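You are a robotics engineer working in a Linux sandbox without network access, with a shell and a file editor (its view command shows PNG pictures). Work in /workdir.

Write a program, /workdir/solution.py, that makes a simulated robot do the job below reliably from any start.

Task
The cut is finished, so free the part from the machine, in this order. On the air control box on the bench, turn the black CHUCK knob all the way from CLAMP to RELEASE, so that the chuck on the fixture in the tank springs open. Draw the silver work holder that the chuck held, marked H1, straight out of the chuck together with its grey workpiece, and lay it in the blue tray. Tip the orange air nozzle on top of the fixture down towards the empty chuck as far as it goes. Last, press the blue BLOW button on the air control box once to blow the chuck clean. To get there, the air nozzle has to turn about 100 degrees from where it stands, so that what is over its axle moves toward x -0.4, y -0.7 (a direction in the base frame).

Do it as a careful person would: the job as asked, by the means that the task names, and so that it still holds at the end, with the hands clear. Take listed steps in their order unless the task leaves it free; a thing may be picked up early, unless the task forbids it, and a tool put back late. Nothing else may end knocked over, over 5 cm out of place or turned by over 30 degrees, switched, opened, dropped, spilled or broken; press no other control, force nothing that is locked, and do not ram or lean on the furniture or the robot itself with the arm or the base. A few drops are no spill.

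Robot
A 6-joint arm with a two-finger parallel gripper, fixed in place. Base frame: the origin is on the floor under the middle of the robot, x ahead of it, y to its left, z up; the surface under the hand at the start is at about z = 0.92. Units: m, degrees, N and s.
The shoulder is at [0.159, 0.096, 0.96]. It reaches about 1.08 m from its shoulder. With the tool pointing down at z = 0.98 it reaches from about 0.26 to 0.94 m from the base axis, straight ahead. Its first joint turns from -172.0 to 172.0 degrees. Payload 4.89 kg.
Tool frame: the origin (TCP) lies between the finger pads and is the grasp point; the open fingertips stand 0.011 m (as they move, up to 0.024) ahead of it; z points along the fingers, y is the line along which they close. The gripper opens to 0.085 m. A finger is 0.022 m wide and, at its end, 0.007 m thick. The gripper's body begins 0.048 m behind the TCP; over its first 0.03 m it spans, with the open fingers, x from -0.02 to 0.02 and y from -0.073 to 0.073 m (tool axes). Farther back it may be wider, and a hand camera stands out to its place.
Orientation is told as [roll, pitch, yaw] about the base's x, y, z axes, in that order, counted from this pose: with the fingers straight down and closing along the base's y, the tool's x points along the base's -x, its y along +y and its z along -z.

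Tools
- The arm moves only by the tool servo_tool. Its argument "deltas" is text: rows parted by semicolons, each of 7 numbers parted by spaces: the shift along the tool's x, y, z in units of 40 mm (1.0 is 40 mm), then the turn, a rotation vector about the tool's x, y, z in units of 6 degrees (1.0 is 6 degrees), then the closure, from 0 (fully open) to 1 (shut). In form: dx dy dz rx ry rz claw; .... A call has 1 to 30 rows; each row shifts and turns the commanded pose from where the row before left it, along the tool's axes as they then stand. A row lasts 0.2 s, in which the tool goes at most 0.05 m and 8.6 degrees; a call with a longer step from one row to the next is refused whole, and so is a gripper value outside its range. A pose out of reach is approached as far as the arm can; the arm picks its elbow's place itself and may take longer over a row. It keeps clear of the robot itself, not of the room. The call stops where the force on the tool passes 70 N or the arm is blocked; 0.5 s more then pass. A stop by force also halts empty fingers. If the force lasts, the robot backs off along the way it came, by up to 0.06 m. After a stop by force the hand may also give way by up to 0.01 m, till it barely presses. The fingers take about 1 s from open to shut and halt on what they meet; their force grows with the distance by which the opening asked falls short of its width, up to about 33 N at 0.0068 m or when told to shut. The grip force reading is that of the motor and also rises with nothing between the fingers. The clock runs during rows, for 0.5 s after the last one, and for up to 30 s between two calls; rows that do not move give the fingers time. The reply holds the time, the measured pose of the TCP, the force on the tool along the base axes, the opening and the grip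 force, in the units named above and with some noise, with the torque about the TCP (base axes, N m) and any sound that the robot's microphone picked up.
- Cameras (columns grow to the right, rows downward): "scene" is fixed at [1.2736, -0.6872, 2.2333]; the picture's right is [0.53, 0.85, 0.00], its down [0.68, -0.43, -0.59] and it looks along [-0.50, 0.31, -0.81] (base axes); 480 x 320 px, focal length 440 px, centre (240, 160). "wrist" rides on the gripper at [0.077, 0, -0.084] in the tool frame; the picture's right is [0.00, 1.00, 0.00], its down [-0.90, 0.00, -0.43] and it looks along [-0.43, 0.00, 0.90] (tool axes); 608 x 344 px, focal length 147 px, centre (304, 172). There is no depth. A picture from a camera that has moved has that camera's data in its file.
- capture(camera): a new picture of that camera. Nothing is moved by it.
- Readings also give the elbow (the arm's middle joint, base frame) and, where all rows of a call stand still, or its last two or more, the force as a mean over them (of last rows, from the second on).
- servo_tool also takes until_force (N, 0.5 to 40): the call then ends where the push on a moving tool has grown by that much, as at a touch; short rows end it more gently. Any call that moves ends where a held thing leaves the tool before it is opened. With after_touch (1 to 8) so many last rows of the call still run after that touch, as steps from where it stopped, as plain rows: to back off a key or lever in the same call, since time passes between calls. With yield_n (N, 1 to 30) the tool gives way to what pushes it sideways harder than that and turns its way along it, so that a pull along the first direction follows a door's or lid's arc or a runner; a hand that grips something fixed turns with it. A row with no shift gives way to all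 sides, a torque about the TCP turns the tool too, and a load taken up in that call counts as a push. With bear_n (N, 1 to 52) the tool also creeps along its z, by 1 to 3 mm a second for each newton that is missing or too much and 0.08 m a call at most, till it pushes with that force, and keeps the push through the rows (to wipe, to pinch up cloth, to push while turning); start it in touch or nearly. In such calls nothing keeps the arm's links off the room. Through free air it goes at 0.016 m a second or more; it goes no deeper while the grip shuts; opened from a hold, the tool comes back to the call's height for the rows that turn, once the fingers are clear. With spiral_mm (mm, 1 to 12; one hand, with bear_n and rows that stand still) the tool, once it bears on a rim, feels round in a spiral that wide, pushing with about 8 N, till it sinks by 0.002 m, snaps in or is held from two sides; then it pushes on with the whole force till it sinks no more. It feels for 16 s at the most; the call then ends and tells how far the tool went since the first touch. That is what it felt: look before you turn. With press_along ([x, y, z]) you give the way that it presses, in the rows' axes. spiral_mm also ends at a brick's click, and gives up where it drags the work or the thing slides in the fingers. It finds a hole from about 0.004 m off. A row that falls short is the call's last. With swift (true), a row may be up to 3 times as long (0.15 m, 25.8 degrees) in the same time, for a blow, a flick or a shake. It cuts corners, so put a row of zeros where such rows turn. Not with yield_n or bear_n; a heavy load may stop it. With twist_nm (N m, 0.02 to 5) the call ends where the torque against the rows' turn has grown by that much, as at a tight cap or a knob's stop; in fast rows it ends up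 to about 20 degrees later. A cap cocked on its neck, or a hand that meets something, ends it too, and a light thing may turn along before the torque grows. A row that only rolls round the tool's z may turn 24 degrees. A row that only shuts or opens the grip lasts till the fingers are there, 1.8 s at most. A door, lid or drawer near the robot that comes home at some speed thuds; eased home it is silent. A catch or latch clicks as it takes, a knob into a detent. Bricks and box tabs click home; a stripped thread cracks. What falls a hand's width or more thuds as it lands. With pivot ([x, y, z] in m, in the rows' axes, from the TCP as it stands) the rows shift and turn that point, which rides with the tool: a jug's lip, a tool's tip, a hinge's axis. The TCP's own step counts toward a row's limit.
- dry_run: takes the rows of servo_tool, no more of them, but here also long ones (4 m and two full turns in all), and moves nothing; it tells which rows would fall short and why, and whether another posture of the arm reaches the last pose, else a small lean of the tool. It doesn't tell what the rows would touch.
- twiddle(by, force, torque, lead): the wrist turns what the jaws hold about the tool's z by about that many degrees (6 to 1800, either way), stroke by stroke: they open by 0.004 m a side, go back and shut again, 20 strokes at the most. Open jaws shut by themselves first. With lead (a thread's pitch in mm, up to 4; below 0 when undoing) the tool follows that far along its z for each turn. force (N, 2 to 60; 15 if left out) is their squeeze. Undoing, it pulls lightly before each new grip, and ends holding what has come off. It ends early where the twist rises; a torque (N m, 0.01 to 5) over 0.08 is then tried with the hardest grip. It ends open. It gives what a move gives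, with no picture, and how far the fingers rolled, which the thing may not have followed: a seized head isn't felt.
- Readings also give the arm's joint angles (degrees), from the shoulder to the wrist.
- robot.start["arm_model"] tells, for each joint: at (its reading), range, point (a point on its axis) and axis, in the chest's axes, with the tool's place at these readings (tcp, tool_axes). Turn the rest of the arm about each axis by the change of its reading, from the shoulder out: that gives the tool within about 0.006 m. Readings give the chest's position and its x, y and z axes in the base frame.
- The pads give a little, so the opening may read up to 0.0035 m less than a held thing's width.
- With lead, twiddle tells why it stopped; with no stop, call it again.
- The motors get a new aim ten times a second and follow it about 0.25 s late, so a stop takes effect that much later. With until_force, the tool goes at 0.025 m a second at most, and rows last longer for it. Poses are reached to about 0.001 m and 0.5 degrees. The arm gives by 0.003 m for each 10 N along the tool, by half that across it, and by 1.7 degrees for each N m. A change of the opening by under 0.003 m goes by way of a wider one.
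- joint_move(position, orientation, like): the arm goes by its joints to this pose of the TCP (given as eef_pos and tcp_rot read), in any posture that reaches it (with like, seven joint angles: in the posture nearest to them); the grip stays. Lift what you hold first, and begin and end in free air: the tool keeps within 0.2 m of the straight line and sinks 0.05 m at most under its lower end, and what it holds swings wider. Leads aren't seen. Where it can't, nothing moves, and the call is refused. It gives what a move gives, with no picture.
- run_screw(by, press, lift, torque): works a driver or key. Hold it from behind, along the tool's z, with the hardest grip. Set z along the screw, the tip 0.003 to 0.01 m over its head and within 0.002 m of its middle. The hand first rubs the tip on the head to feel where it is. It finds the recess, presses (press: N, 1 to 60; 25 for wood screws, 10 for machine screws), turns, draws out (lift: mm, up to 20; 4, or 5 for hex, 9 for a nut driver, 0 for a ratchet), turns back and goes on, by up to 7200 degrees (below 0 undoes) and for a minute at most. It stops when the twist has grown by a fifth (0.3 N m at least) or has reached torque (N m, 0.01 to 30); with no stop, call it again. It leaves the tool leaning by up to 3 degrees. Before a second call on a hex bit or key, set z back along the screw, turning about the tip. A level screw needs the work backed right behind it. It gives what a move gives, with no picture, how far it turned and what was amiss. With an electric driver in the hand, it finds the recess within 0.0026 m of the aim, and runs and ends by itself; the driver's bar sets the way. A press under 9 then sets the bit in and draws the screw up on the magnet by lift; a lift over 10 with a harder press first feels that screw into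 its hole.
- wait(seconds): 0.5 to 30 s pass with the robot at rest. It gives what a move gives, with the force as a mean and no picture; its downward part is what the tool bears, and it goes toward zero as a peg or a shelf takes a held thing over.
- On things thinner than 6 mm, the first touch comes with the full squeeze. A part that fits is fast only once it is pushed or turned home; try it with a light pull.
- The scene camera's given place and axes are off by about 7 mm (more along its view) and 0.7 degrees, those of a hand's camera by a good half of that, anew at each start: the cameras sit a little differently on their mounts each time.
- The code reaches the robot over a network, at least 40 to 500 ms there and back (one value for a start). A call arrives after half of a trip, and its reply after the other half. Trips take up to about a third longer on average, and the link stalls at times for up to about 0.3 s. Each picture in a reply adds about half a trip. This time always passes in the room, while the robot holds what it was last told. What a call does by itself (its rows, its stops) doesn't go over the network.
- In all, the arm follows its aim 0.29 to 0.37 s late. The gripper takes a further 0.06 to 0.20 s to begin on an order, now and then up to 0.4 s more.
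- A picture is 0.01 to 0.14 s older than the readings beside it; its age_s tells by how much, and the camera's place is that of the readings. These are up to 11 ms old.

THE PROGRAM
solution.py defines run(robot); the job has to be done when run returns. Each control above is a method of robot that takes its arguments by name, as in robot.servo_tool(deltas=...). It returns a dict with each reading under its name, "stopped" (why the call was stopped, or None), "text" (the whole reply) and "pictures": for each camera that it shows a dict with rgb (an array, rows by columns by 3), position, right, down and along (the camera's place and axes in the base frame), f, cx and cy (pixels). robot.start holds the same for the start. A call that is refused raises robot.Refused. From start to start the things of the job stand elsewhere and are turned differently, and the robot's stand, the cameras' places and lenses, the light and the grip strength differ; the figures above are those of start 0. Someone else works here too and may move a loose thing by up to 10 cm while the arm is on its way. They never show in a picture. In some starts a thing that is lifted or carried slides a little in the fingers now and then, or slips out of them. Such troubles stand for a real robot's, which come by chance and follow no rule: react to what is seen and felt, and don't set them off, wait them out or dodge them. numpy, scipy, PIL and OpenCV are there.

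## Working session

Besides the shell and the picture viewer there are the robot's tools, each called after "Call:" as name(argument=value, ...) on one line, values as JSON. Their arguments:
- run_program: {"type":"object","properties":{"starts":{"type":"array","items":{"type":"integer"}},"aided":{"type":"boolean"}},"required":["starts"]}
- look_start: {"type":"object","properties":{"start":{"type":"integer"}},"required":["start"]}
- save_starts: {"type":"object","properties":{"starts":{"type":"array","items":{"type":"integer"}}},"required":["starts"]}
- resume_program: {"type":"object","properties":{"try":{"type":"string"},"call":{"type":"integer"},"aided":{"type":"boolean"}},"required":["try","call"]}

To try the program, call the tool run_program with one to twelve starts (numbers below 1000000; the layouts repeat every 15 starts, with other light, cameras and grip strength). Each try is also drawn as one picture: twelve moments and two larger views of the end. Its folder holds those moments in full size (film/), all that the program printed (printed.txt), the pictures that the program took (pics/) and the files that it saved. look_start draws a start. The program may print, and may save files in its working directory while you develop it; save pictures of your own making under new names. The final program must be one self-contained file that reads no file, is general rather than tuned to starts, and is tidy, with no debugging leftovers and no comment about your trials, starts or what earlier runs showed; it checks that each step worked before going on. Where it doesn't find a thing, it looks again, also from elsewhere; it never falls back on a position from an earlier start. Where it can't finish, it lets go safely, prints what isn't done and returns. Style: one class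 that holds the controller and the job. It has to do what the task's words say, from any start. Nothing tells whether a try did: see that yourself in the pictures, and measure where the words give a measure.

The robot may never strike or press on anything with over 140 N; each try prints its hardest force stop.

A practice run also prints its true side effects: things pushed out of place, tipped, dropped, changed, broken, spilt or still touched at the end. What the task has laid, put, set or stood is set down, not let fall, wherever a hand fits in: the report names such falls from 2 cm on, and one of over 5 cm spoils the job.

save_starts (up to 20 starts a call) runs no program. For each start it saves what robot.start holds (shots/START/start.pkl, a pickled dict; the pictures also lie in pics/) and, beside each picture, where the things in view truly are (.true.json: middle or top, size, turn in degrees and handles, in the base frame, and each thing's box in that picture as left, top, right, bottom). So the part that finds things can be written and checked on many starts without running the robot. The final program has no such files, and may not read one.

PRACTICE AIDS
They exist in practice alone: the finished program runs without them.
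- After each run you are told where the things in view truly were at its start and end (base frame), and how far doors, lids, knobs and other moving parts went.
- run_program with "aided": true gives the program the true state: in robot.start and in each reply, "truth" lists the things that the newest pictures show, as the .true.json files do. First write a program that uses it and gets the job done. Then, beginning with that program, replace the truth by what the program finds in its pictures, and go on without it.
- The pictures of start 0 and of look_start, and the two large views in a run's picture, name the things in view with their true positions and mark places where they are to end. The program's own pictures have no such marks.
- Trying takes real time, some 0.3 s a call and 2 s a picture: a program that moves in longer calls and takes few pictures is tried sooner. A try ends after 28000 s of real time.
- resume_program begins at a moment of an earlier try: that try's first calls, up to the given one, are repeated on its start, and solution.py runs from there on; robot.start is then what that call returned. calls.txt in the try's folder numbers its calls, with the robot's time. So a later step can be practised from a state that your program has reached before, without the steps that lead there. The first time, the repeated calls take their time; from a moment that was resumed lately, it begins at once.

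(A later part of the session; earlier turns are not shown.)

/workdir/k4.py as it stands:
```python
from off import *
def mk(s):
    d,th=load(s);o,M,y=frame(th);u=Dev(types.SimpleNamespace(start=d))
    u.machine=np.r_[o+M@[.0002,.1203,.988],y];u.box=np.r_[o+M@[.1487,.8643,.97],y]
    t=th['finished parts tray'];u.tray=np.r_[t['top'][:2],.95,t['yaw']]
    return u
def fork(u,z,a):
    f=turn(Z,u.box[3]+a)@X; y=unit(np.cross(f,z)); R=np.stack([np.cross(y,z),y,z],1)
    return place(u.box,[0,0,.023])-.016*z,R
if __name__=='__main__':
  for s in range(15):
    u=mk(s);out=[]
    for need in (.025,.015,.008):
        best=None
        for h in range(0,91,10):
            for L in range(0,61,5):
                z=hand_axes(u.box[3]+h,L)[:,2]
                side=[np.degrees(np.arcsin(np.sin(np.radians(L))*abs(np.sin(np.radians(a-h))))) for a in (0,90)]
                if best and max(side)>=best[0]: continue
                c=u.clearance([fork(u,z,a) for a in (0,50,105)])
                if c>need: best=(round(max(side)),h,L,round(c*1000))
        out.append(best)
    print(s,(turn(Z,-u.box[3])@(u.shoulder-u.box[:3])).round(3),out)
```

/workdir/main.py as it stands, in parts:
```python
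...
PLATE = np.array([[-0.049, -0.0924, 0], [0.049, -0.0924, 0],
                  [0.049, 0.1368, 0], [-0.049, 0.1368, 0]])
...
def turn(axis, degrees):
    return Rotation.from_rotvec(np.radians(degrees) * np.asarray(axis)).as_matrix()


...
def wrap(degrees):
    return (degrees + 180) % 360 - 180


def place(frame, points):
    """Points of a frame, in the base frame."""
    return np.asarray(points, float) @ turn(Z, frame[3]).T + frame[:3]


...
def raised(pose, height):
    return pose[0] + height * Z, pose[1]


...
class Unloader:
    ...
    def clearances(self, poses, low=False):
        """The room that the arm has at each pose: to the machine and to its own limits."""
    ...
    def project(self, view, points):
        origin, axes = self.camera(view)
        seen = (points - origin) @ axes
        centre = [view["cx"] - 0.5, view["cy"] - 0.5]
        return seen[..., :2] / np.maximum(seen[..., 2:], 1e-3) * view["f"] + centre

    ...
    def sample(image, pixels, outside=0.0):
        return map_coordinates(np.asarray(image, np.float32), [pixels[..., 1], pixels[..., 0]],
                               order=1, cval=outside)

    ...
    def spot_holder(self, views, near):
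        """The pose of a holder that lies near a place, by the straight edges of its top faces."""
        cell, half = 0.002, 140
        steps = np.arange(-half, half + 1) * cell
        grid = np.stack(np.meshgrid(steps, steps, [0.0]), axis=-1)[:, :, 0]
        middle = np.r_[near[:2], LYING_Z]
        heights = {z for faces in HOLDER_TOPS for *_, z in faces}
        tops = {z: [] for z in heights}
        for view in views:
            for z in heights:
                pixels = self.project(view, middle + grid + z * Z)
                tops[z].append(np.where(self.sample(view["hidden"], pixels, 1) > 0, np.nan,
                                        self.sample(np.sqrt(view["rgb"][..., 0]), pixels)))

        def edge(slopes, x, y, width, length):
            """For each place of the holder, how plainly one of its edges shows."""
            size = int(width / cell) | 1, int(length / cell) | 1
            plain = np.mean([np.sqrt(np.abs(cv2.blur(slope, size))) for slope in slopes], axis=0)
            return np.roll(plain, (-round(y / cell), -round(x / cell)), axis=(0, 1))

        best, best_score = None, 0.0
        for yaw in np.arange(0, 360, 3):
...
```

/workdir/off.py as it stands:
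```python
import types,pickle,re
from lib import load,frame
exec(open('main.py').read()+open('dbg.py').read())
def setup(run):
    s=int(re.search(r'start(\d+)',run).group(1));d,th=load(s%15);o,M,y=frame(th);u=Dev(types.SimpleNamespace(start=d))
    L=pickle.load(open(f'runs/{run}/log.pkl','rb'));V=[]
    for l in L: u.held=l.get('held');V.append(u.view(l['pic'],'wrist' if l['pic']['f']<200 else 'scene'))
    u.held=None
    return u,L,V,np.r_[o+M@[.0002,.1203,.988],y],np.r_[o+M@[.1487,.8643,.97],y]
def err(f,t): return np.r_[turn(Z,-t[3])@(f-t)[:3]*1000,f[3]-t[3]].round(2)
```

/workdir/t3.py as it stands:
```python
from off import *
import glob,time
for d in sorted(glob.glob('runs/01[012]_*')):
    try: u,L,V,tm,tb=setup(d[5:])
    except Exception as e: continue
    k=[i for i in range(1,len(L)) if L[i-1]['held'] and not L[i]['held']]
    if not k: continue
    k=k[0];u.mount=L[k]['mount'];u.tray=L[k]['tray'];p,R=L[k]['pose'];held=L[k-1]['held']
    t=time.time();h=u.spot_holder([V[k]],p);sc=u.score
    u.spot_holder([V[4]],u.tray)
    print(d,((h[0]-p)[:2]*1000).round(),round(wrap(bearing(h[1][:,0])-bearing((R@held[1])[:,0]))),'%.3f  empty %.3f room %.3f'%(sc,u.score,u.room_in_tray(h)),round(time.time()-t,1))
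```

```bash
cd /workdir && python3 - <<'E'
s=open('main.py').read()
def rep(a,b):
    global s
    assert s.count(a)==1,(s.count(a),a)
    s=s.replace(a,b)
rep('''        for view in views:
            for z in heights:
                pixels = self.project(view, middle + grid + z * Z)
                tops[z].append(np.where(self.sample(view["hidden"], pixels, 1) > 0, np.nan,
                                        self.sample(np.sqrt(view["rgb"][..., 0]), pixels)))
''','''        from_box = ((middle + grid - self.box[:3]) @ turn(Z, self.box[3]))[..., :2]
        on_box = ((from_box > PLATE[0, :2] - 0.025) & (from_box < PLATE[2, :2] + 0.025)).all(-1)
        for view in views:
            for z in heights:
                pixels = self.project(view, middle + grid + z * Z)
                tops[z].append(np.where(on_box | (self.sample(view["hidden"], pixels, 1) > 0),
                                        np.nan, self.sample(np.sqrt(view["rgb"][..., 0]), pixels)))
''')
open('main.py','w').write(s)
s=open('t3.py').read()
s=s.replace("u.tray=L[k]['tray'];","u.tray=L[k]['tray'];u.box=L[k]['box'];").replace("((h[0]-p)[:2]*1000)","(((h[0]-p)@h[1])[:2]*1000)")
open('t3.py','w').write(s)
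E
python3 t3.py
cat > fake.py <<'E'
from k4 import *
import sys
class Fake(Unloader):
    def follow(s,poses,step=.03,rest=0,**g):
        if poses:
            pp=[s.aim]+poses;fine=[]
            for a,b in zip(pp,pp[1:]):
                sp=Rotation.from_matrix(a[1].T@b[1]).as_rotvec(degrees=True)
                fine+=[(a[0]+(b[0]-a[0])*t,a[1]@turn(sp,t)) for t in (.5,1)]
            if g.get('until_force') not in (9,10):
                s.mins[s.stage]=min(s.mins.get(s.stage,1),s.clearances(fine).min());s.rows+=len(poses)
            s.aim=poses[-1]
        if g.get('until_force')==9: s.aim=raised(s.aim,.02)
        s.reading=dict(width=.05,text='click',wrist_force=[0,0,0])
        return g.get('until_force') in (9,10) or g.get('until_force')==8 and len(poses)>5
    def pose(s): return s.aim if hasattr(s,'aim') else super().pose()
    def look(s,c='wrist'): return None
    def search(s,spot,name,v): return s.true[name]+(np.r_[s.rng.normal(0,.012,2),0,s.rng.normal(0,2)] if name!='tray' else 0)
    def fit_machine(s,*a,**k): s.machine=s.true['fixture'];return True
    def fit_box(s,*a): s.box=s.true['control box'];return True
    def spot_box(s,v): return None
    def knob_angle(s,v): return 90
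    def nozzle_angle(s,v): return 100
    def let_go(s):
        if s.held: p,R=s.aim;s.lies=(p+R@s.held[0],R@s.held[1])
        super().let_go()
    def spot_holder(s,v,n): return s.lies
def valid(m,t):
    c=(place(t,[[x*.12,y*.085,0] for x in np.linspace(-1,1,7) for y in np.linspace(-1,1,7)])-m[:3])@turn(Z,m[3])
    return c[:,1].min()>.252 and c[:,0].min()>-.29 and not((c[:,0]>.09)&(c[:,1]>.6)&(c[:,1]<.9)).any() and c[:,1].max()<.93
def sim(s,seed,moved):
    t=mk(s);u=Fake(t.robot);u.rng=np.random.default_rng(seed*15+s);u.mins={};u.rows=0
    u.true={'fixture':t.machine,'control box':t.box,'tray':t.tray}
    try:
        for n in ('survey','turn_knob','draw_holder','lay_holder','tip_nozzle','press_blow','withdraw'):
            u.stage=n
            if n=='lay_holder' and moved:
                while 1:
                    q=t.tray+np.r_[turn(Z,u.rng.uniform(0,360))@X*u.rng.uniform(.05,.1),u.rng.uniform(-15,15)]
                    if valid(t.machine,q):break
                u.true['tray']=q
            getattr(u,n)()
    except RuntimeError as e: u.mins[n]=-1
    return {k[:6]:round(v*1000) for k,v in u.mins.items()},u.rows,(((u.true['tray']-t.machine)[:3]@turn(Z,t.machine[3]))[:2].round(3),round(wrap(2*(u.true['tray']-t.machine)[3])/2))
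if __name__=='__main__':
    from multiprocessing import Pool
    with Pool(4) as P:
        for s,r in enumerate(P.starmap(sim,[(s,0,0) for s in range(15)])): print(s,*r)
        J=[(s,k,1) for s in range(15) for k in range(1,int(sys.argv[1]))]
        for j,r in zip(J,P.starmap(sim,J)):
            if min(r[0].values())<9: print(j,*r)
E
nproc; time OMP_NUM_THREADS=1 python3 fake.py 13
```

```text
runs/010_start0 [-2.  2.] 1 0.629  empty 0.283 room 0.020 1.0
runs/011_start1 [  2. -10.] 1 0.597  empty 0.235 room 0.011 1.0
runs/011_start2 [-2. -6.] 0 0.647  empty 0.218 room 0.011 0.9
runs/011_start3 [-0. -4.] -2 0.553  empty 0.242 room 0.015 1.0
runs/011_start4 [ 4. -6.] -2 0.606  empty 0.205 room 0.012 0.9
runs/011_start5 [-0. -4.] 0 0.637  empty 0.292 room 0.008 0.9
runs/011_start7 [ 0. -6.] 0 0.692  empty 0.182 room 0.012 0.9
runs/012_start10 [ 4. -2.] 0 0.730  empty 0.335 room 0.018 1.0
runs/012_start11 [-2. -6.] 2 0.627  empty 0.235 room 0.018 1.0
runs/012_start13 [ 4. -6.] 0 0.647  empty 0.232 room 0.021 1.0
runs/012_start14 [ 0. -6.] 2 0.587  empty 0.266 room 0.015 1.0
runs/012_start6 [ 0. -2.] 0 0.691  empty 0.321 room 0.021 1.0
runs/012_start8 [ 0. -6.] 0 0.623  empty 0.193 room 0.013 1.0
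runs/012_start9 [0. 0.] 0 0.689  empty 0.296 room 0.009 1.0
2
0 {'survey': 25, 'turn_k': 18, 'draw_h': 29, 'lay_ho': 36, 'tip_no': 32, 'press_': 54, 'withdr': 19} 489 (array([-0.079,  0.749]), 79)
1 {'survey': 24, 'turn_k': 18, 'draw_h': 29, 'lay_ho': 48, 'tip_no': 37, 'press_': 17, 'withdr': -14} 518 (array([-0.16 ,  0.611]), 10)
2 {'survey': 23, 'turn_k': 19, 'draw_h': 29, 'lay_ho': 28, 'tip_no': 34, 'press_': 23, 'withdr': -9} 501 (array([-0.066,  0.442]), 3)
3 {'survey': 13, 'turn_k': 16, 'draw_h': 30, 'lay_ho': 55, 'tip_no': 37, 'press_': 60, 'withdr': 24} 489 (array([-0.074,  0.734]), -35)
4 {'survey': 30, 'turn_k': 26, 'draw_h': 23, 'lay_ho': 20, 'tip_no': -1000} 315 (array([-0.12 ,  0.411]), -4)
5 {'survey': 23, 'turn_k': 17, 'draw_h': 30, 'lay_ho': 60, 'tip_no': 42, 'press_': 17, 'withdr': -14} 530 (array([-0.155,  0.634]), 75)
6 {'survey': 23, 'turn_k': 15, 'draw_h': 25, 'lay_ho': 34, 'tip_no': 33, 'press_': 65, 'withdr': 29} 480 (array([-0.056,  0.631]), 65)
7 {'survey': 26, 'turn_k': 20, 'draw_h': 31, 'lay_ho': 23, 'tip_no': 36, 'press_': 19, 'withdr': -14} 518 (array([-0.166,  0.428]), -24)
8 {'survey': 25, 'turn_k': 14, 'draw_h': 32, 'lay_ho': 27, 'tip_no': 35, 'press_': 16, 'withdr': -1000} 461 (array([-0.048,  0.357]), 2)
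9 {'survey': 38, 'turn_k': 31, 'draw_h': 23, 'lay_ho': 52, 'tip_no': 31, 'press_': 78, 'withdr': 78} 433 (array([-0.14 ,  0.679]), 24)
10 {'survey': 30, 'turn_k': 17, 'draw_h': 23, 'lay_ho': 18, 'tip_no': 11, 'press_': 60, 'withdr': 55} 442 (array([-0.072,  0.708]), 27)
11 {'survey': 23, 'turn_k': 15, 'draw_h': 25, 'lay_ho': 34, 'tip_no': 33, 'press_': 65, 'withdr': 29} 476 (array([-0.092,  0.611]), -63)
12 {'survey': 14, 'turn_k': 18, 'draw_h': 31, 'lay_ho': 49, 'tip_no': 41, 'press_': 16, 'withdr': -1000} 523 (array([-0.068,  0.6  ]), -3)
13 {'survey': 23, 'turn_k': 16, 'draw_h': 31, 'lay_ho': 40, 'tip_no': 45, 'press_': 19, 'withdr': -13} 519 (array([-0.097,  0.477]), -81)
14 {'survey': 25, 'turn_k': 14, 'draw_h': 32, 'lay_ho': 51, 'tip_no': 39, 'press_': 16, 'withdr': -1000} 502 (array([-0.154,  0.678]), -29)
(1, 1, 1) {'survey': 22, 'turn_k': 18, 'draw_h': 29, 'lay_ho': 48, 'tip_no': 37, 'press_': 17, 'withdr': -14} 539 (array([-0.067,  0.611]), -4)
(1, 2, 1) {'survey': 24, 'turn_k': 18, 'draw_h': 29, 'lay_ho': 48, 'tip_no': 37, 'press_': 17, 'withdr': -14} 521 (array([-0.134,  0.663]), 24)
(1, 3, 1) {'survey': 24, 'turn_k': 18, 'draw_h': 29, 'lay_ho': 48, 'tip_no': 37, 'press_': 17, 'withdr': -14} 521 (array([-0.094,  0.544]), 10)
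(1, 4, 1) {'survey': 24, 'turn_k': 18, 'draw_h': 29, 'lay_ho': 48, 'tip_no': 37, 'press_': 17, 'withdr': -14} 533 (array([-0.11 ,  0.599]), -4)
(1, 5, 1) {'survey': 23, 'turn_k': 18, 'draw_h': 29, 'lay_ho': 48, 'tip_no': 37, 'press_': 17, 'withdr': -14} 536 (array([-0.124,  0.648]), 2)
(1, 6, 1) {'survey': 22, 'turn_k': 18, 'draw_h': 29, 'lay_ho': 48, 'tip_no': 37, 'press_': 17, 'withdr': -14} 523 (array([-0.086,  0.616]), 11)
(1, 7, 1) {'survey': 24, 'turn_k': 18, 'draw_h': 29, 'lay_ho': 48, 'tip_no': 37, 'press_': 17, 'withdr': -14} 538 (array([-0.126,  0.703]), 0)
(1, 8, 1) {'survey': 24, 'turn_k': 18, 'draw_h': 29, 'lay_ho': 48, 'tip_no': 37, 'press_': 17, 'withdr': -14} 524 (array([-0.11 ,  0.684]), 15)
(1, 9, 1) {'survey': 24, 'turn_k': 18, 'draw_h': 29, 'lay_ho': 48, 'tip_no': 37, 'press_': 17, 'withdr': -14} 537 (array([-0.105,  0.637]), 0)
(1, 10, 1) {'survey': 24, 'turn_k': 18, 'draw_h': 29, 'lay_ho': 48, 'tip_no': 37, 'press_': 17, 'withdr': -14} 527 (array([-0.096,  0.681]), 8)
(1, 11, 1) {'survey': 24, 'turn_k': 18, 'draw_h': 29, 'lay_ho': 48, 'tip_no': 37, 'press_': 17, 'withdr': -14} 518 (array([-0.098,  0.636]), 24)
(1, 12, 1) {'survey': 24, 'turn_k': 18, 'draw_h': 29, 'lay_ho': 48, 'tip_no': 37, 'press_': 17, 'withdr': -14} 520 (array([-0.103,  0.565]), 6)
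(2, 1, 1) {'survey': 23, 'turn_k': 19, 'draw_h': 29, 'lay_ho': 22, 'tip_no': 34, 'press_': 23, 'withdr': -9} 518 (array([-0.152,  0.449]), -12)
(2, 2, 1) {'survey': 23, 'turn_k': 19, 'draw_h': 29, 'lay_ho': 27, 'tip_no': 34, 'press_': 23, 'withdr': -9} 503 (array([-0.02 ,  0.372]), 13)
(2, 3, 1) {'survey': 23, 'turn_k': 19, 'draw_h': 29, 'lay_ho': 45, 'tip_no': 34, 'press_': 23, 'withdr': -9} 508 (array([0.017, 0.484]), 3)
(2, 4, 1) {'survey': 23, 'turn_k': 19, 'draw_h': 29, 'lay_ho': 52, 'tip_no': 34, 'press_': 23, 'withdr': -9} 507 (array([-0.138,  0.502]), 13)
(2, 5, 1) {'survey': 23, 'turn_k': 19, 'draw_h': 29, 'lay_ho': 19, 'tip_no': 34, 'press_': 23, 'withdr': -9} 507 (array([-0.09 ,  0.393]), -1)
(2, 6, 1) {'survey': 23, 'turn_k': 19, 'draw_h': 29, 'lay_ho': 27, 'tip_no': 34, 'press_': 23, 'withdr': -9} 501 (array([-0.024,  0.415]), 7)
(2, 7, 1) {'survey': 23, 'turn_k': 19, 'draw_h': 29, 'lay_ho': 57, 'tip_no': 34, 'press_': 23, 'withdr': -9} 521 (array([-0.091,  0.538]), -7)
(2, 8, 1) {'survey': 23, 'turn_k': 19, 'draw_h': 29, 'lay_ho': 22, 'tip_no': 34, 'press_': 23, 'withdr': -9} 559 (array([-0.098,  0.399]), 15)
(2, 9, 1) {'survey': 23, 'turn_k': 19, 'draw_h': 29, 'lay_ho': 30, 'tip_no': 34, 'press_': 23, 'withdr': -9} 516 (array([-0.129,  0.465]), -10)
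(2, 10, 1) {'survey': 23, 'turn_k': 19, 'draw_h': 29, 'lay_ho': 27, 'tip_no': 34, 'press_': 23, 'withdr': -9} 503 (array([-0.05 ,  0.375]), -2)
(2, 11, 1) {'survey': 23, 'turn_k': 19, 'draw_h': 29, 'lay_ho': 57, 'tip_no': 34, 'press_': 23, 'withdr': -9} 508 (array([-0.064,  0.532]), 16)
(2, 12, 1) {'survey': 23, 'turn_k': 19, 'draw_h': 29, 'lay_ho': 28, 'tip_no': 34, 'press_': 23, 'withdr': -9} 506 (array([-0.125,  0.463]), 8)
(3, 8, 1) {'survey': 8, 'turn_k': 16, 'draw_h': 30, 'lay_ho': 55, 'tip_no': 37, 'press_': 60, 'withdr': 24} 480 (array([-0.14 ,  0.663]), -43)
(4, 1, 1) {'survey': 31, 'turn_k': 26, 'draw_h': 23, 'lay_ho': 20, 'tip_no': -1000} 316 (array([-0.057,  0.369]), -10)
(4, 2, 1) {'survey': 31, 'turn_k': 26, 'draw_h': 23, 'lay_ho': 20, 'tip_no': -1000} 315 (array([-0.025,  0.415]), -3)
(4, 3, 1) {'survey': 33, 'turn_k': 26, 'draw_h': 23, 'lay_ho': 20, 'tip_no': -1000} 309 (array([-0.039,  0.353]), -4)
(4, 4, 1) {'survey': 29, 'turn_k': 26, 'draw_h': 23, 'lay_ho': 20, 'tip_no': -1000} 320 (array([-0.058,  0.463]), -14)
(4, 5, 1) {'survey': 33, 'turn_k': 26, 'draw_h': 23, 'lay_ho': 20, 'tip_no': -1000} 314 (array([-0.116,  0.463]), 10)
(4, 6, 1) {'survey': 34, 'turn_k': 26, 'draw_h': 23, 'lay_ho': 20, 'tip_no': -1000} 313 (array([-0.059,  0.454]), 5)
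(4, 7, 1) {'survey': 34, 'turn_k': 26, 'draw_h': 23, 'lay_ho': 20, 'tip_no': -1000} 318 (array([-0.133,  0.486]), -3)
(4, 8, 1) {'survey': 30, 'turn_k': 26, 'draw_h': 23, 'lay_ho': 20, 'tip_no': -1000} 320 (array([-0.147,  0.486]), -6)
(4, 9, 1) {'survey': 28, 'turn_k': 26, 'draw_h': 23, 'lay_ho': 20, 'tip_no': -1000} 315 (array([-0.072,  0.374]), 7)
(4, 10, 1) {'survey': 34, 'turn_k': 26, 'draw_h': 23, 'lay_ho': 20, 'tip_no': -1000} 321 (array([-0.049,  0.402]), -19)
(4, 11, 1) {'survey': 34, 'turn_k': 26, 'draw_h': 23, 'lay_ho': 20, 'tip_no': -1000} 311 (array([-0.049,  0.365]), 2)
(4, 12, 1) {'survey': 30, 'turn_k': 26, 'draw_h': 23, 'lay_ho': 20, 'tip_no': -1000} 308 (array([-0.079,  0.34 ]), 0)
(5, 1, 1) {'survey': 23, 'turn_k': 17, 'draw_h': 30, 'lay_ho': 26, 'tip_no': 42, 'press_': 17, 'withdr': -14} 539 (array([-0.074,  0.692]), 81)
(5, 2, 1) {'survey': 23, 'turn_k': 17, 'draw_h': 30, 'lay_ho': 60, 'tip_no': 42, 'press_': 17, 'withdr': -14} 533 (array([-0.08 ,  0.582]), 65)
(5, 3, 1) {'survey': 23, 'turn_k': 17, 'draw_h': 30, 'lay_ho': 41, 'tip_no': 42, 'press_': 17, 'withdr': -14} 542 (array([-0.084,  0.665]), 72)
(5, 4, 1) {'survey': 23, 'turn_k': 17, 'draw_h': 30, 'lay_ho': 55, 'tip_no': 42, 'press_': 17, 'withdr': -14} 534 (array([-0.124,  0.673]), 69)
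(5, 5, 1) {'survey': 23, 'turn_k': 17, 'draw_h': 30, 'lay_ho': 29, 'tip_no': 42, 'press_': 17, 'withdr': -14} 545 (array([-0.103,  0.71 ]), 69)
(5, 6, 1) {'survey': 23, 'turn_k': 17, 'draw_h': 30, 'lay_ho': 32, 'tip_no': 42, 'press_': 17, 'withdr': -14} 543 (array([-0.108,  0.709]), 84)
(5, 7, 1) {'survey': 23, 'turn_k': 17, 'draw_h': 30, 'lay_ho': 36, 'tip_no': 42, 'press_': 17, 'withdr': -14} 542 (array([-0.078,  0.669]), 63)
(5, 8, 1) {'survey': 23, 'turn_k': 17, 'draw_h': 30, 'lay_ho': 60, 'tip_no': 42, 'press_': 17, 'withdr': -14} 529 (array([-0.134,  0.543]), 70)
(5, 9, 1) {'survey': 23, 'turn_k': 17, 'draw_h': 30, 'lay_ho': 60, 'tip_no': 42, 'press_': 17, 'withdr': -14} 532 (array([-0.101,  0.627]), 81)
(5, 10, 1) {'survey': 23, 'turn_k': 17, 'draw_h': 30, 'lay_ho': 35, 'tip_no': 42, 'press_': 17, 'withdr': -14} 545 (array([-0.133,  0.724]), 71)
(5, 11, 1) {'survey': 23, 'turn_k': 17, 'draw_h': 30, 'lay_ho': 40, 'tip_no': 42, 'press_': 17, 'withdr': -14} 538 (array([-0.077,  0.662]), 80)
(5, 12, 1) {'survey': 23, 'turn_k': 17, 'draw_h': 30, 'lay_ho': 54, 'tip_no': 42, 'press_': 17, 'withdr': -14} 536 (array([-0.091,  0.644]), 81)
(7, 1, 1) {'survey': 26, 'turn_k': 20, 'draw_h': 31, 'lay_ho': 29, 'tip_no': 36, 'press_': 19, 'withdr': -14} 521 (array([-0.117,  0.448]), -24)
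(7, 2, 1) {'survey': 25, 'turn_k': 20, 'draw_h': 31, 'lay_ho': 27, 'tip_no': 36, 'press_': 19, 'withdr': -14} 518 (array([-0.074,  0.418]), -18)
(7, 3, 1) {'survey': 25, 'turn_k': 20, 'draw_h': 31, 'lay_ho': 23, 'tip_no': 36, 'press_': 19, 'withdr': -14} 517 (array([-0.112,  0.425]), -10)
(7, 4, 1) {'survey': 22, 'turn_k': 20, 'draw_h': 31, 'lay_ho': 46, 'tip_no': 36, 'press_': 19, 'withdr': -14} 523 (array([-0.139,  0.49 ]), -36)
(7, 5, 1) {'survey': 26, 'turn_k': 20, 'draw_h': 31, 'lay_ho': 33, 'tip_no': 36, 'press_': 19, 'withdr': -14} 522 (array([-0.113,  0.466]), -10)
(7, 6, 1) {'survey': 26, 'turn_k': 20, 'draw_h': 31, 'lay_ho': 26, 'tip_no': 36, 'press_': 19, 'withdr': -14} 520 (array([-0.122,  0.399]), -28)
(7, 7, 1) {'survey': 26, 'turn_k': 20, 'draw_h': 31, 'lay_ho': 23, 'tip_no': 36, 'press_': 19, 'withdr': -14} 516 (array([-0.148,  0.486]), -16)
(7, 8, 1) {'survey': 26, 'turn_k': 20, 'draw_h': 31, 'lay_ho': 52, 'tip_no': 36, 'press_': 19, 'withdr': -14} 520 (array([-0.137,  0.501]), -26)
(7, 9, 1) {'survey': 24, 'turn_k': 20, 'draw_h': 31, 'lay_ho': 34, 'tip_no': 36, 'press_': 19, 'withdr': -14} 523 (array([-0.116,  0.465]), -29)
(7, 10, 1) {'survey': 26, 'turn_k': 20, 'draw_h': 31, 'lay_ho': 20, 'tip_no': 33, 'press_': 19, 'withdr': -14} 518 (array([-0.096,  0.379]), -13)
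(7, 11, 1) {'survey': 26, 'turn_k': 20, 'draw_h': 31, 'lay_ho': 27, 'tip_no': 36, 'press_': 19, 'withdr': -14} 520 (array([-0.076,  0.407]), -13)
(7, 12, 1) {'survey': 26, 'turn_k': 20, 'draw_h': 31, 'lay_ho': 23, 'tip_no': 36, 'press_': 19, 'withdr': -14} 518 (array([-0.093,  0.387]), -24)
(8, 1, 1) {'survey': 25, 'turn_k': 14, 'draw_h': 32, 'lay_ho': 27, 'tip_no': 39, 'press_': 16, 'withdr': -1000} 468 (array([-0.076,  0.411]), 8)
(8, 2, 1) {'survey': 25, 'turn_k': 14, 'draw_h': 32, 'lay_ho': 27, 'tip_no': 39, 'press_': 16, 'withdr': -1000} 463 (array([-0.02 ,  0.439]), 7)
(8, 3, 1) {'survey': 25, 'turn_k': 14, 'draw_h': 32, 'lay_ho': 27, 'tip_no': 39, 'press_': 16, 'withdr': -1000} 514 (array([-0.022,  0.444]), -2)
(8, 4, 1) {'survey': 25, 'turn_k': 14, 'draw_h': 32, 'lay_ho': 27, 'tip_no': 39, 'press_': 16, 'withdr': -1000} 467 (array([-0.05 ,  0.433]), 5)
(8, 5, 1) {'survey': 25, 'turn_k': 14, 'draw_h': 32, 'lay_ho': 27, 'tip_no': 38, 'press_': 16, 'withdr': -1000} 465 (array([0.023, 0.363]), -2)
(8, 6, 1) {'survey': 22, 'turn_k': 14, 'draw_h': 32, 'lay_ho': 27, 'tip_no': 38, 'press_': 16, 'withdr': -1000} 523 (array([-0.091,  0.386]), -4)
(8, 7, 1) {'survey': 25, 'turn_k': 14, 'draw_h': 32, 'lay_ho': 27, 'tip_no': 38, 'press_': 16, 'withdr': -1000} 520 (array([-0.096,  0.387]), -5)
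(8, 8, 1) {'survey': 24, 'turn_k': 14, 'draw_h': 32, 'lay_ho': 26, 'tip_no': 30, 'press_': 16, 'withdr': -1000} 465 (array([0.041, 0.383]), 2)
(8, 9, 1) {'survey': 25, 'turn_k': 14, 'draw_h': 32, 'lay_ho': 23, 'tip_no': 35, 'press_': 16, 'withdr': -1000} 513 (array([-0.103,  0.353]), 0)
(8, 10, 1) {'survey': 25, 'turn_k': 14, 'draw_h': 32, 'lay_ho': 16, 'tip_no': 39, 'press_': 16, 'withdr': -1000} 520 (array([-0.146,  0.374]), -9)
(8, 11, 1) {'survey': 25, 'turn_k': 14, 'draw_h': 32, 'lay_ho': 27, 'tip_no': 39, 'press_': 16, 'withdr': -1000} 466 (array([0.039, 0.399]), 14)
(8, 12, 1) {'survey': 25, 'turn_k': 14, 'draw_h': 32, 'lay_ho': 26, 'tip_no': 39, 'press_': 16, 'withdr': -1000} 526 (array([-0.115,  0.411]), -2)
(12, 1, 1) {'survey': 14, 'turn_k': 18, 'draw_h': 31, 'lay_ho': 49, 'tip_no': 41, 'press_': 16, 'withdr': -1000} 528 (array([-0.039,  0.536]), -13)
(12, 2, 1) {'survey': 14, 'turn_k': 18, 'draw_h': 31, 'lay_ho': 49, 'tip_no': 41, 'press_': 16, 'withdr': -1000} 524 (array([-0.127,  0.532]), -14)
(12, 3, 1) {'survey': 14, 'turn_k': 18, 'draw_h': 31, 'lay_ho': 49, 'tip_no': 41, 'press_': 16, 'withdr': -1000} 530 (array([-0.097,  0.681]), -9)
(12, 4, 1) {'survey': 14, 'turn_k': 18, 'draw_h': 31, 'lay_ho': 49, 'tip_no': 41, 'press_': 16, 'withdr': -1000} 526 (array([-0.118,  0.616]), -9)
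(12, 5, 1) {'survey': 14, 'turn_k': 18, 'draw_h': 31, 'lay_ho': 49, 'tip_no': 41, 'press_': 16, 'withdr': -1000} 529 (array([-0.133,  0.638]), 4)
(12, 6, 1) {'survey': 14, 'turn_k': 18, 'draw_h': 31, 'lay_ho': 49, 'tip_no': 41, 'press_': 16, 'withdr': -1000} 526 (array([-0.06 ,  0.522]), 12)
(12, 7, 1) {'survey': 14, 'turn_k': 18, 'draw_h': 31, 'lay_ho': 49, 'tip_no': 41, 'press_': 16, 'withdr': -1000} 524 (array([-0.13 ,  0.569]), -13)
(12, 8, 1) {'survey': 14, 'turn_k': 18, 'draw_h': 31, 'lay_ho': 49, 'tip_no': 41, 'press_': 16, 'withdr': -1000} 532 (array([-0.151,  0.65 ]), 11)
(12, 9, 1) {'survey': 14, 'turn_k': 18, 'draw_h': 31, 'lay_ho': 49, 'tip_no': 41, 'press_': 16, 'withdr': -1000} 526 (array([-0.043,  0.553]), 9)
(12, 10, 1) {'survey': 14, 'turn_k': 18, 'draw_h': 31, 'lay_ho': 49, 'tip_no': 41, 'press_': 16, 'withdr': -1000} 527 (array([-0.127,  0.613]), 6)
(12, 11, 1) {'survey': 14, 'turn_k': 18, 'draw_h': 31, 'lay_ho': 49, 'tip_no': 41, 'press_': 16, 'withdr': -1000} 525 (array([-0.117,  0.518]), -13)
(12, 12, 1) {'survey': 14, 'turn_k': 18, 'draw_h': 31, 'lay_ho': 49, 'tip_no': 41, 'press_': 16, 'withdr': -1000} 526 (array([-0.118,  0.622]), -8)
(13, 1, 1) {'survey': 25, 'turn_k': 16, 'draw_h': 31, 'lay_ho': 27, 'tip_no': 45, 'press_': 19, 'withdr': -13} 518 (array([-0.028,  0.408]), -80)
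(13, 2, 1) {'survey': 25, 'turn_k': 16, 'draw_h': 31, 'lay_ho': 27, 'tip_no': 45, 'press_': 19, 'withdr': -13} 517 (array([-0.096,  0.414]), -83)
(13, 3, 1) {'survey': 23, 'turn_k': 16, 'draw_h': 31, 'lay_ho': 60, 'tip_no': 45, 'press_': 19, 'withdr': -13} 521 (array([-0.117,  0.53 ]), -80)
(13, 4, 1) {'survey': 25, 'turn_k': 16, 'draw_h': 31, 'lay_ho': 60, 'tip_no': 45, 'press_': 19, 'withdr': -13} 526 (array([-0.053,  0.558]), -74)
(13, 5, 1) {'survey': 25, 'turn_k': 16, 'draw_h': 31, 'lay_ho': 60, 'tip_no': 45, 'press_': 19, 'withdr': -13} 525 (array([-0.067,  0.535]), -90)
(13, 6, 1) {'survey': 25, 'turn_k': 16, 'draw_h': 31, 'lay_ho': 60, 'tip_no': 45, 'press_': 19, 'withdr': -13} 525 (array([-0.117,  0.557]), -75)
(13, 7, 1) {'survey': 24, 'turn_k': 16, 'draw_h': 31, 'lay_ho': 26, 'tip_no': 45, 'press_': 19, 'withdr': -13} 517 (array([-0.142,  0.391]), -83)
(13, 8, 1) {'survey': 25, 'turn_k': 16, 'draw_h': 31, 'lay_ho': 27, 'tip_no': 45, 'press_': 19, 'withdr': -13} 518 (array([-0.056,  0.393]), -79)
(13, 9, 1) {'survey': 23, 'turn_k': 16, 'draw_h': 31, 'lay_ho': 27, 'tip_no': 45, 'press_': 19, 'withdr': -13} 517 (array([-0.058,  0.43 ]), -78)
(13, 10, 1) {'survey': 23, 'turn_k': 16, 'draw_h': 31, 'lay_ho': 60, 'tip_no': 45, 'press_': 19, 'withdr': -13} 520 (array([-0.032,  0.514]), -69)
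(13, 11, 1) {'survey': 25, 'turn_k': 16, 'draw_h': 31, 'lay_ho': 27, 'tip_no': 45, 'press_': 19, 'withdr': -13} 520 (array([-0.068,  0.395]), 88)
(13, 12, 1) {'survey': 23, 'turn_k': 16, 'draw_h': 31, 'lay_ho': 43, 'tip_no': 45, 'press_': 19, 'withdr': -13} 525 (array([-0.171,  0.484]), -78)
(14, 1, 1) {'survey': 25, 'turn_k': 14, 'draw_h': 32, 'lay_ho': 23, 'tip_no': 39, 'press_': 16, 'withdr': -1000} 513 (array([-0.081,  0.736]), -25)
(14, 2, 1) {'survey': 24, 'turn_k': 14, 'draw_h': 32, 'lay_ho': 26, 'tip_no': 39, 'press_': 16, 'withdr': -1000} 515 (array([-0.065,  0.716]), -23)
(14, 3, 1) {'survey': 24, 'turn_k': 14, 'draw_h': 32, 'lay_ho': 36, 'tip_no': 39, 'press_': 16, 'withdr': -1000} 508 (array([-0.086,  0.75 ]), -41)
(14, 4, 1) {'survey': 25, 'turn_k': 14, 'draw_h': 32, 'lay_ho': 26, 'tip_no': 39, 'press_': 16, 'withdr': -1000} 504 (array([-0.093,  0.741]), -15)
(14, 5, 1) {'survey': 23, 'turn_k': 14, 'draw_h': 32, 'lay_ho': 51, 'tip_no': 39, 'press_': 16, 'withdr': -1000} 502 (array([-0.085,  0.631]), -35)
(14, 6, 1) {'survey': 25, 'turn_k': 14, 'draw_h': 32, 'lay_ho': 51, 'tip_no': 39, 'press_': 16, 'withdr': -1000} 504 (array([-0.109,  0.624]), -25)
(14, 7, 1) {'survey': 25, 'turn_k': 14, 'draw_h': 32, 'lay_ho': 46, 'tip_no': 39, 'press_': 16, 'withdr': -1000} 502 (array([-0.108,  0.712]), -18)
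(14, 8, 1) {'survey': 25, 'turn_k': 14, 'draw_h': 32, 'lay_ho': 51, 'tip_no': 39, 'press_': 16, 'withdr': -1000} 508 (array([-0.095,  0.62 ]), -38)
(14, 9, 1) {'survey': 25, 'turn_k': 14, 'draw_h': 32, 'lay_ho': 28, 'tip_no': 39, 'press_': 16, 'withdr': -1000} 516 (array([-0.077,  0.719]), -41)
(14, 10, 1) {'survey': 25, 'turn_k': 14, 'draw_h': 32, 'lay_ho': 47, 'tip_no': 39, 'press_': 16, 'withdr': -1000} 511 (array([-0.134,  0.732]), -18)
(14, 11, 1) {'survey': 25, 'turn_k': 14, 'draw_h': 32, 'lay_ho': 37, 'tip_no': 39, 'press_': 16, 'withdr': -1000} 515 (array([-0.091,  0.712]), -44)
(14, 12, 1) {'survey': 25, 'turn_k': 14, 'draw_h': 32, 'lay_ho': 51, 'tip_no': 39, 'press_': 16, 'withdr': -1000} 499 (array([-0.077,  0.669]), -16)
real	0m48.913s
user	1m34.112s
sys	0m1.150s
```

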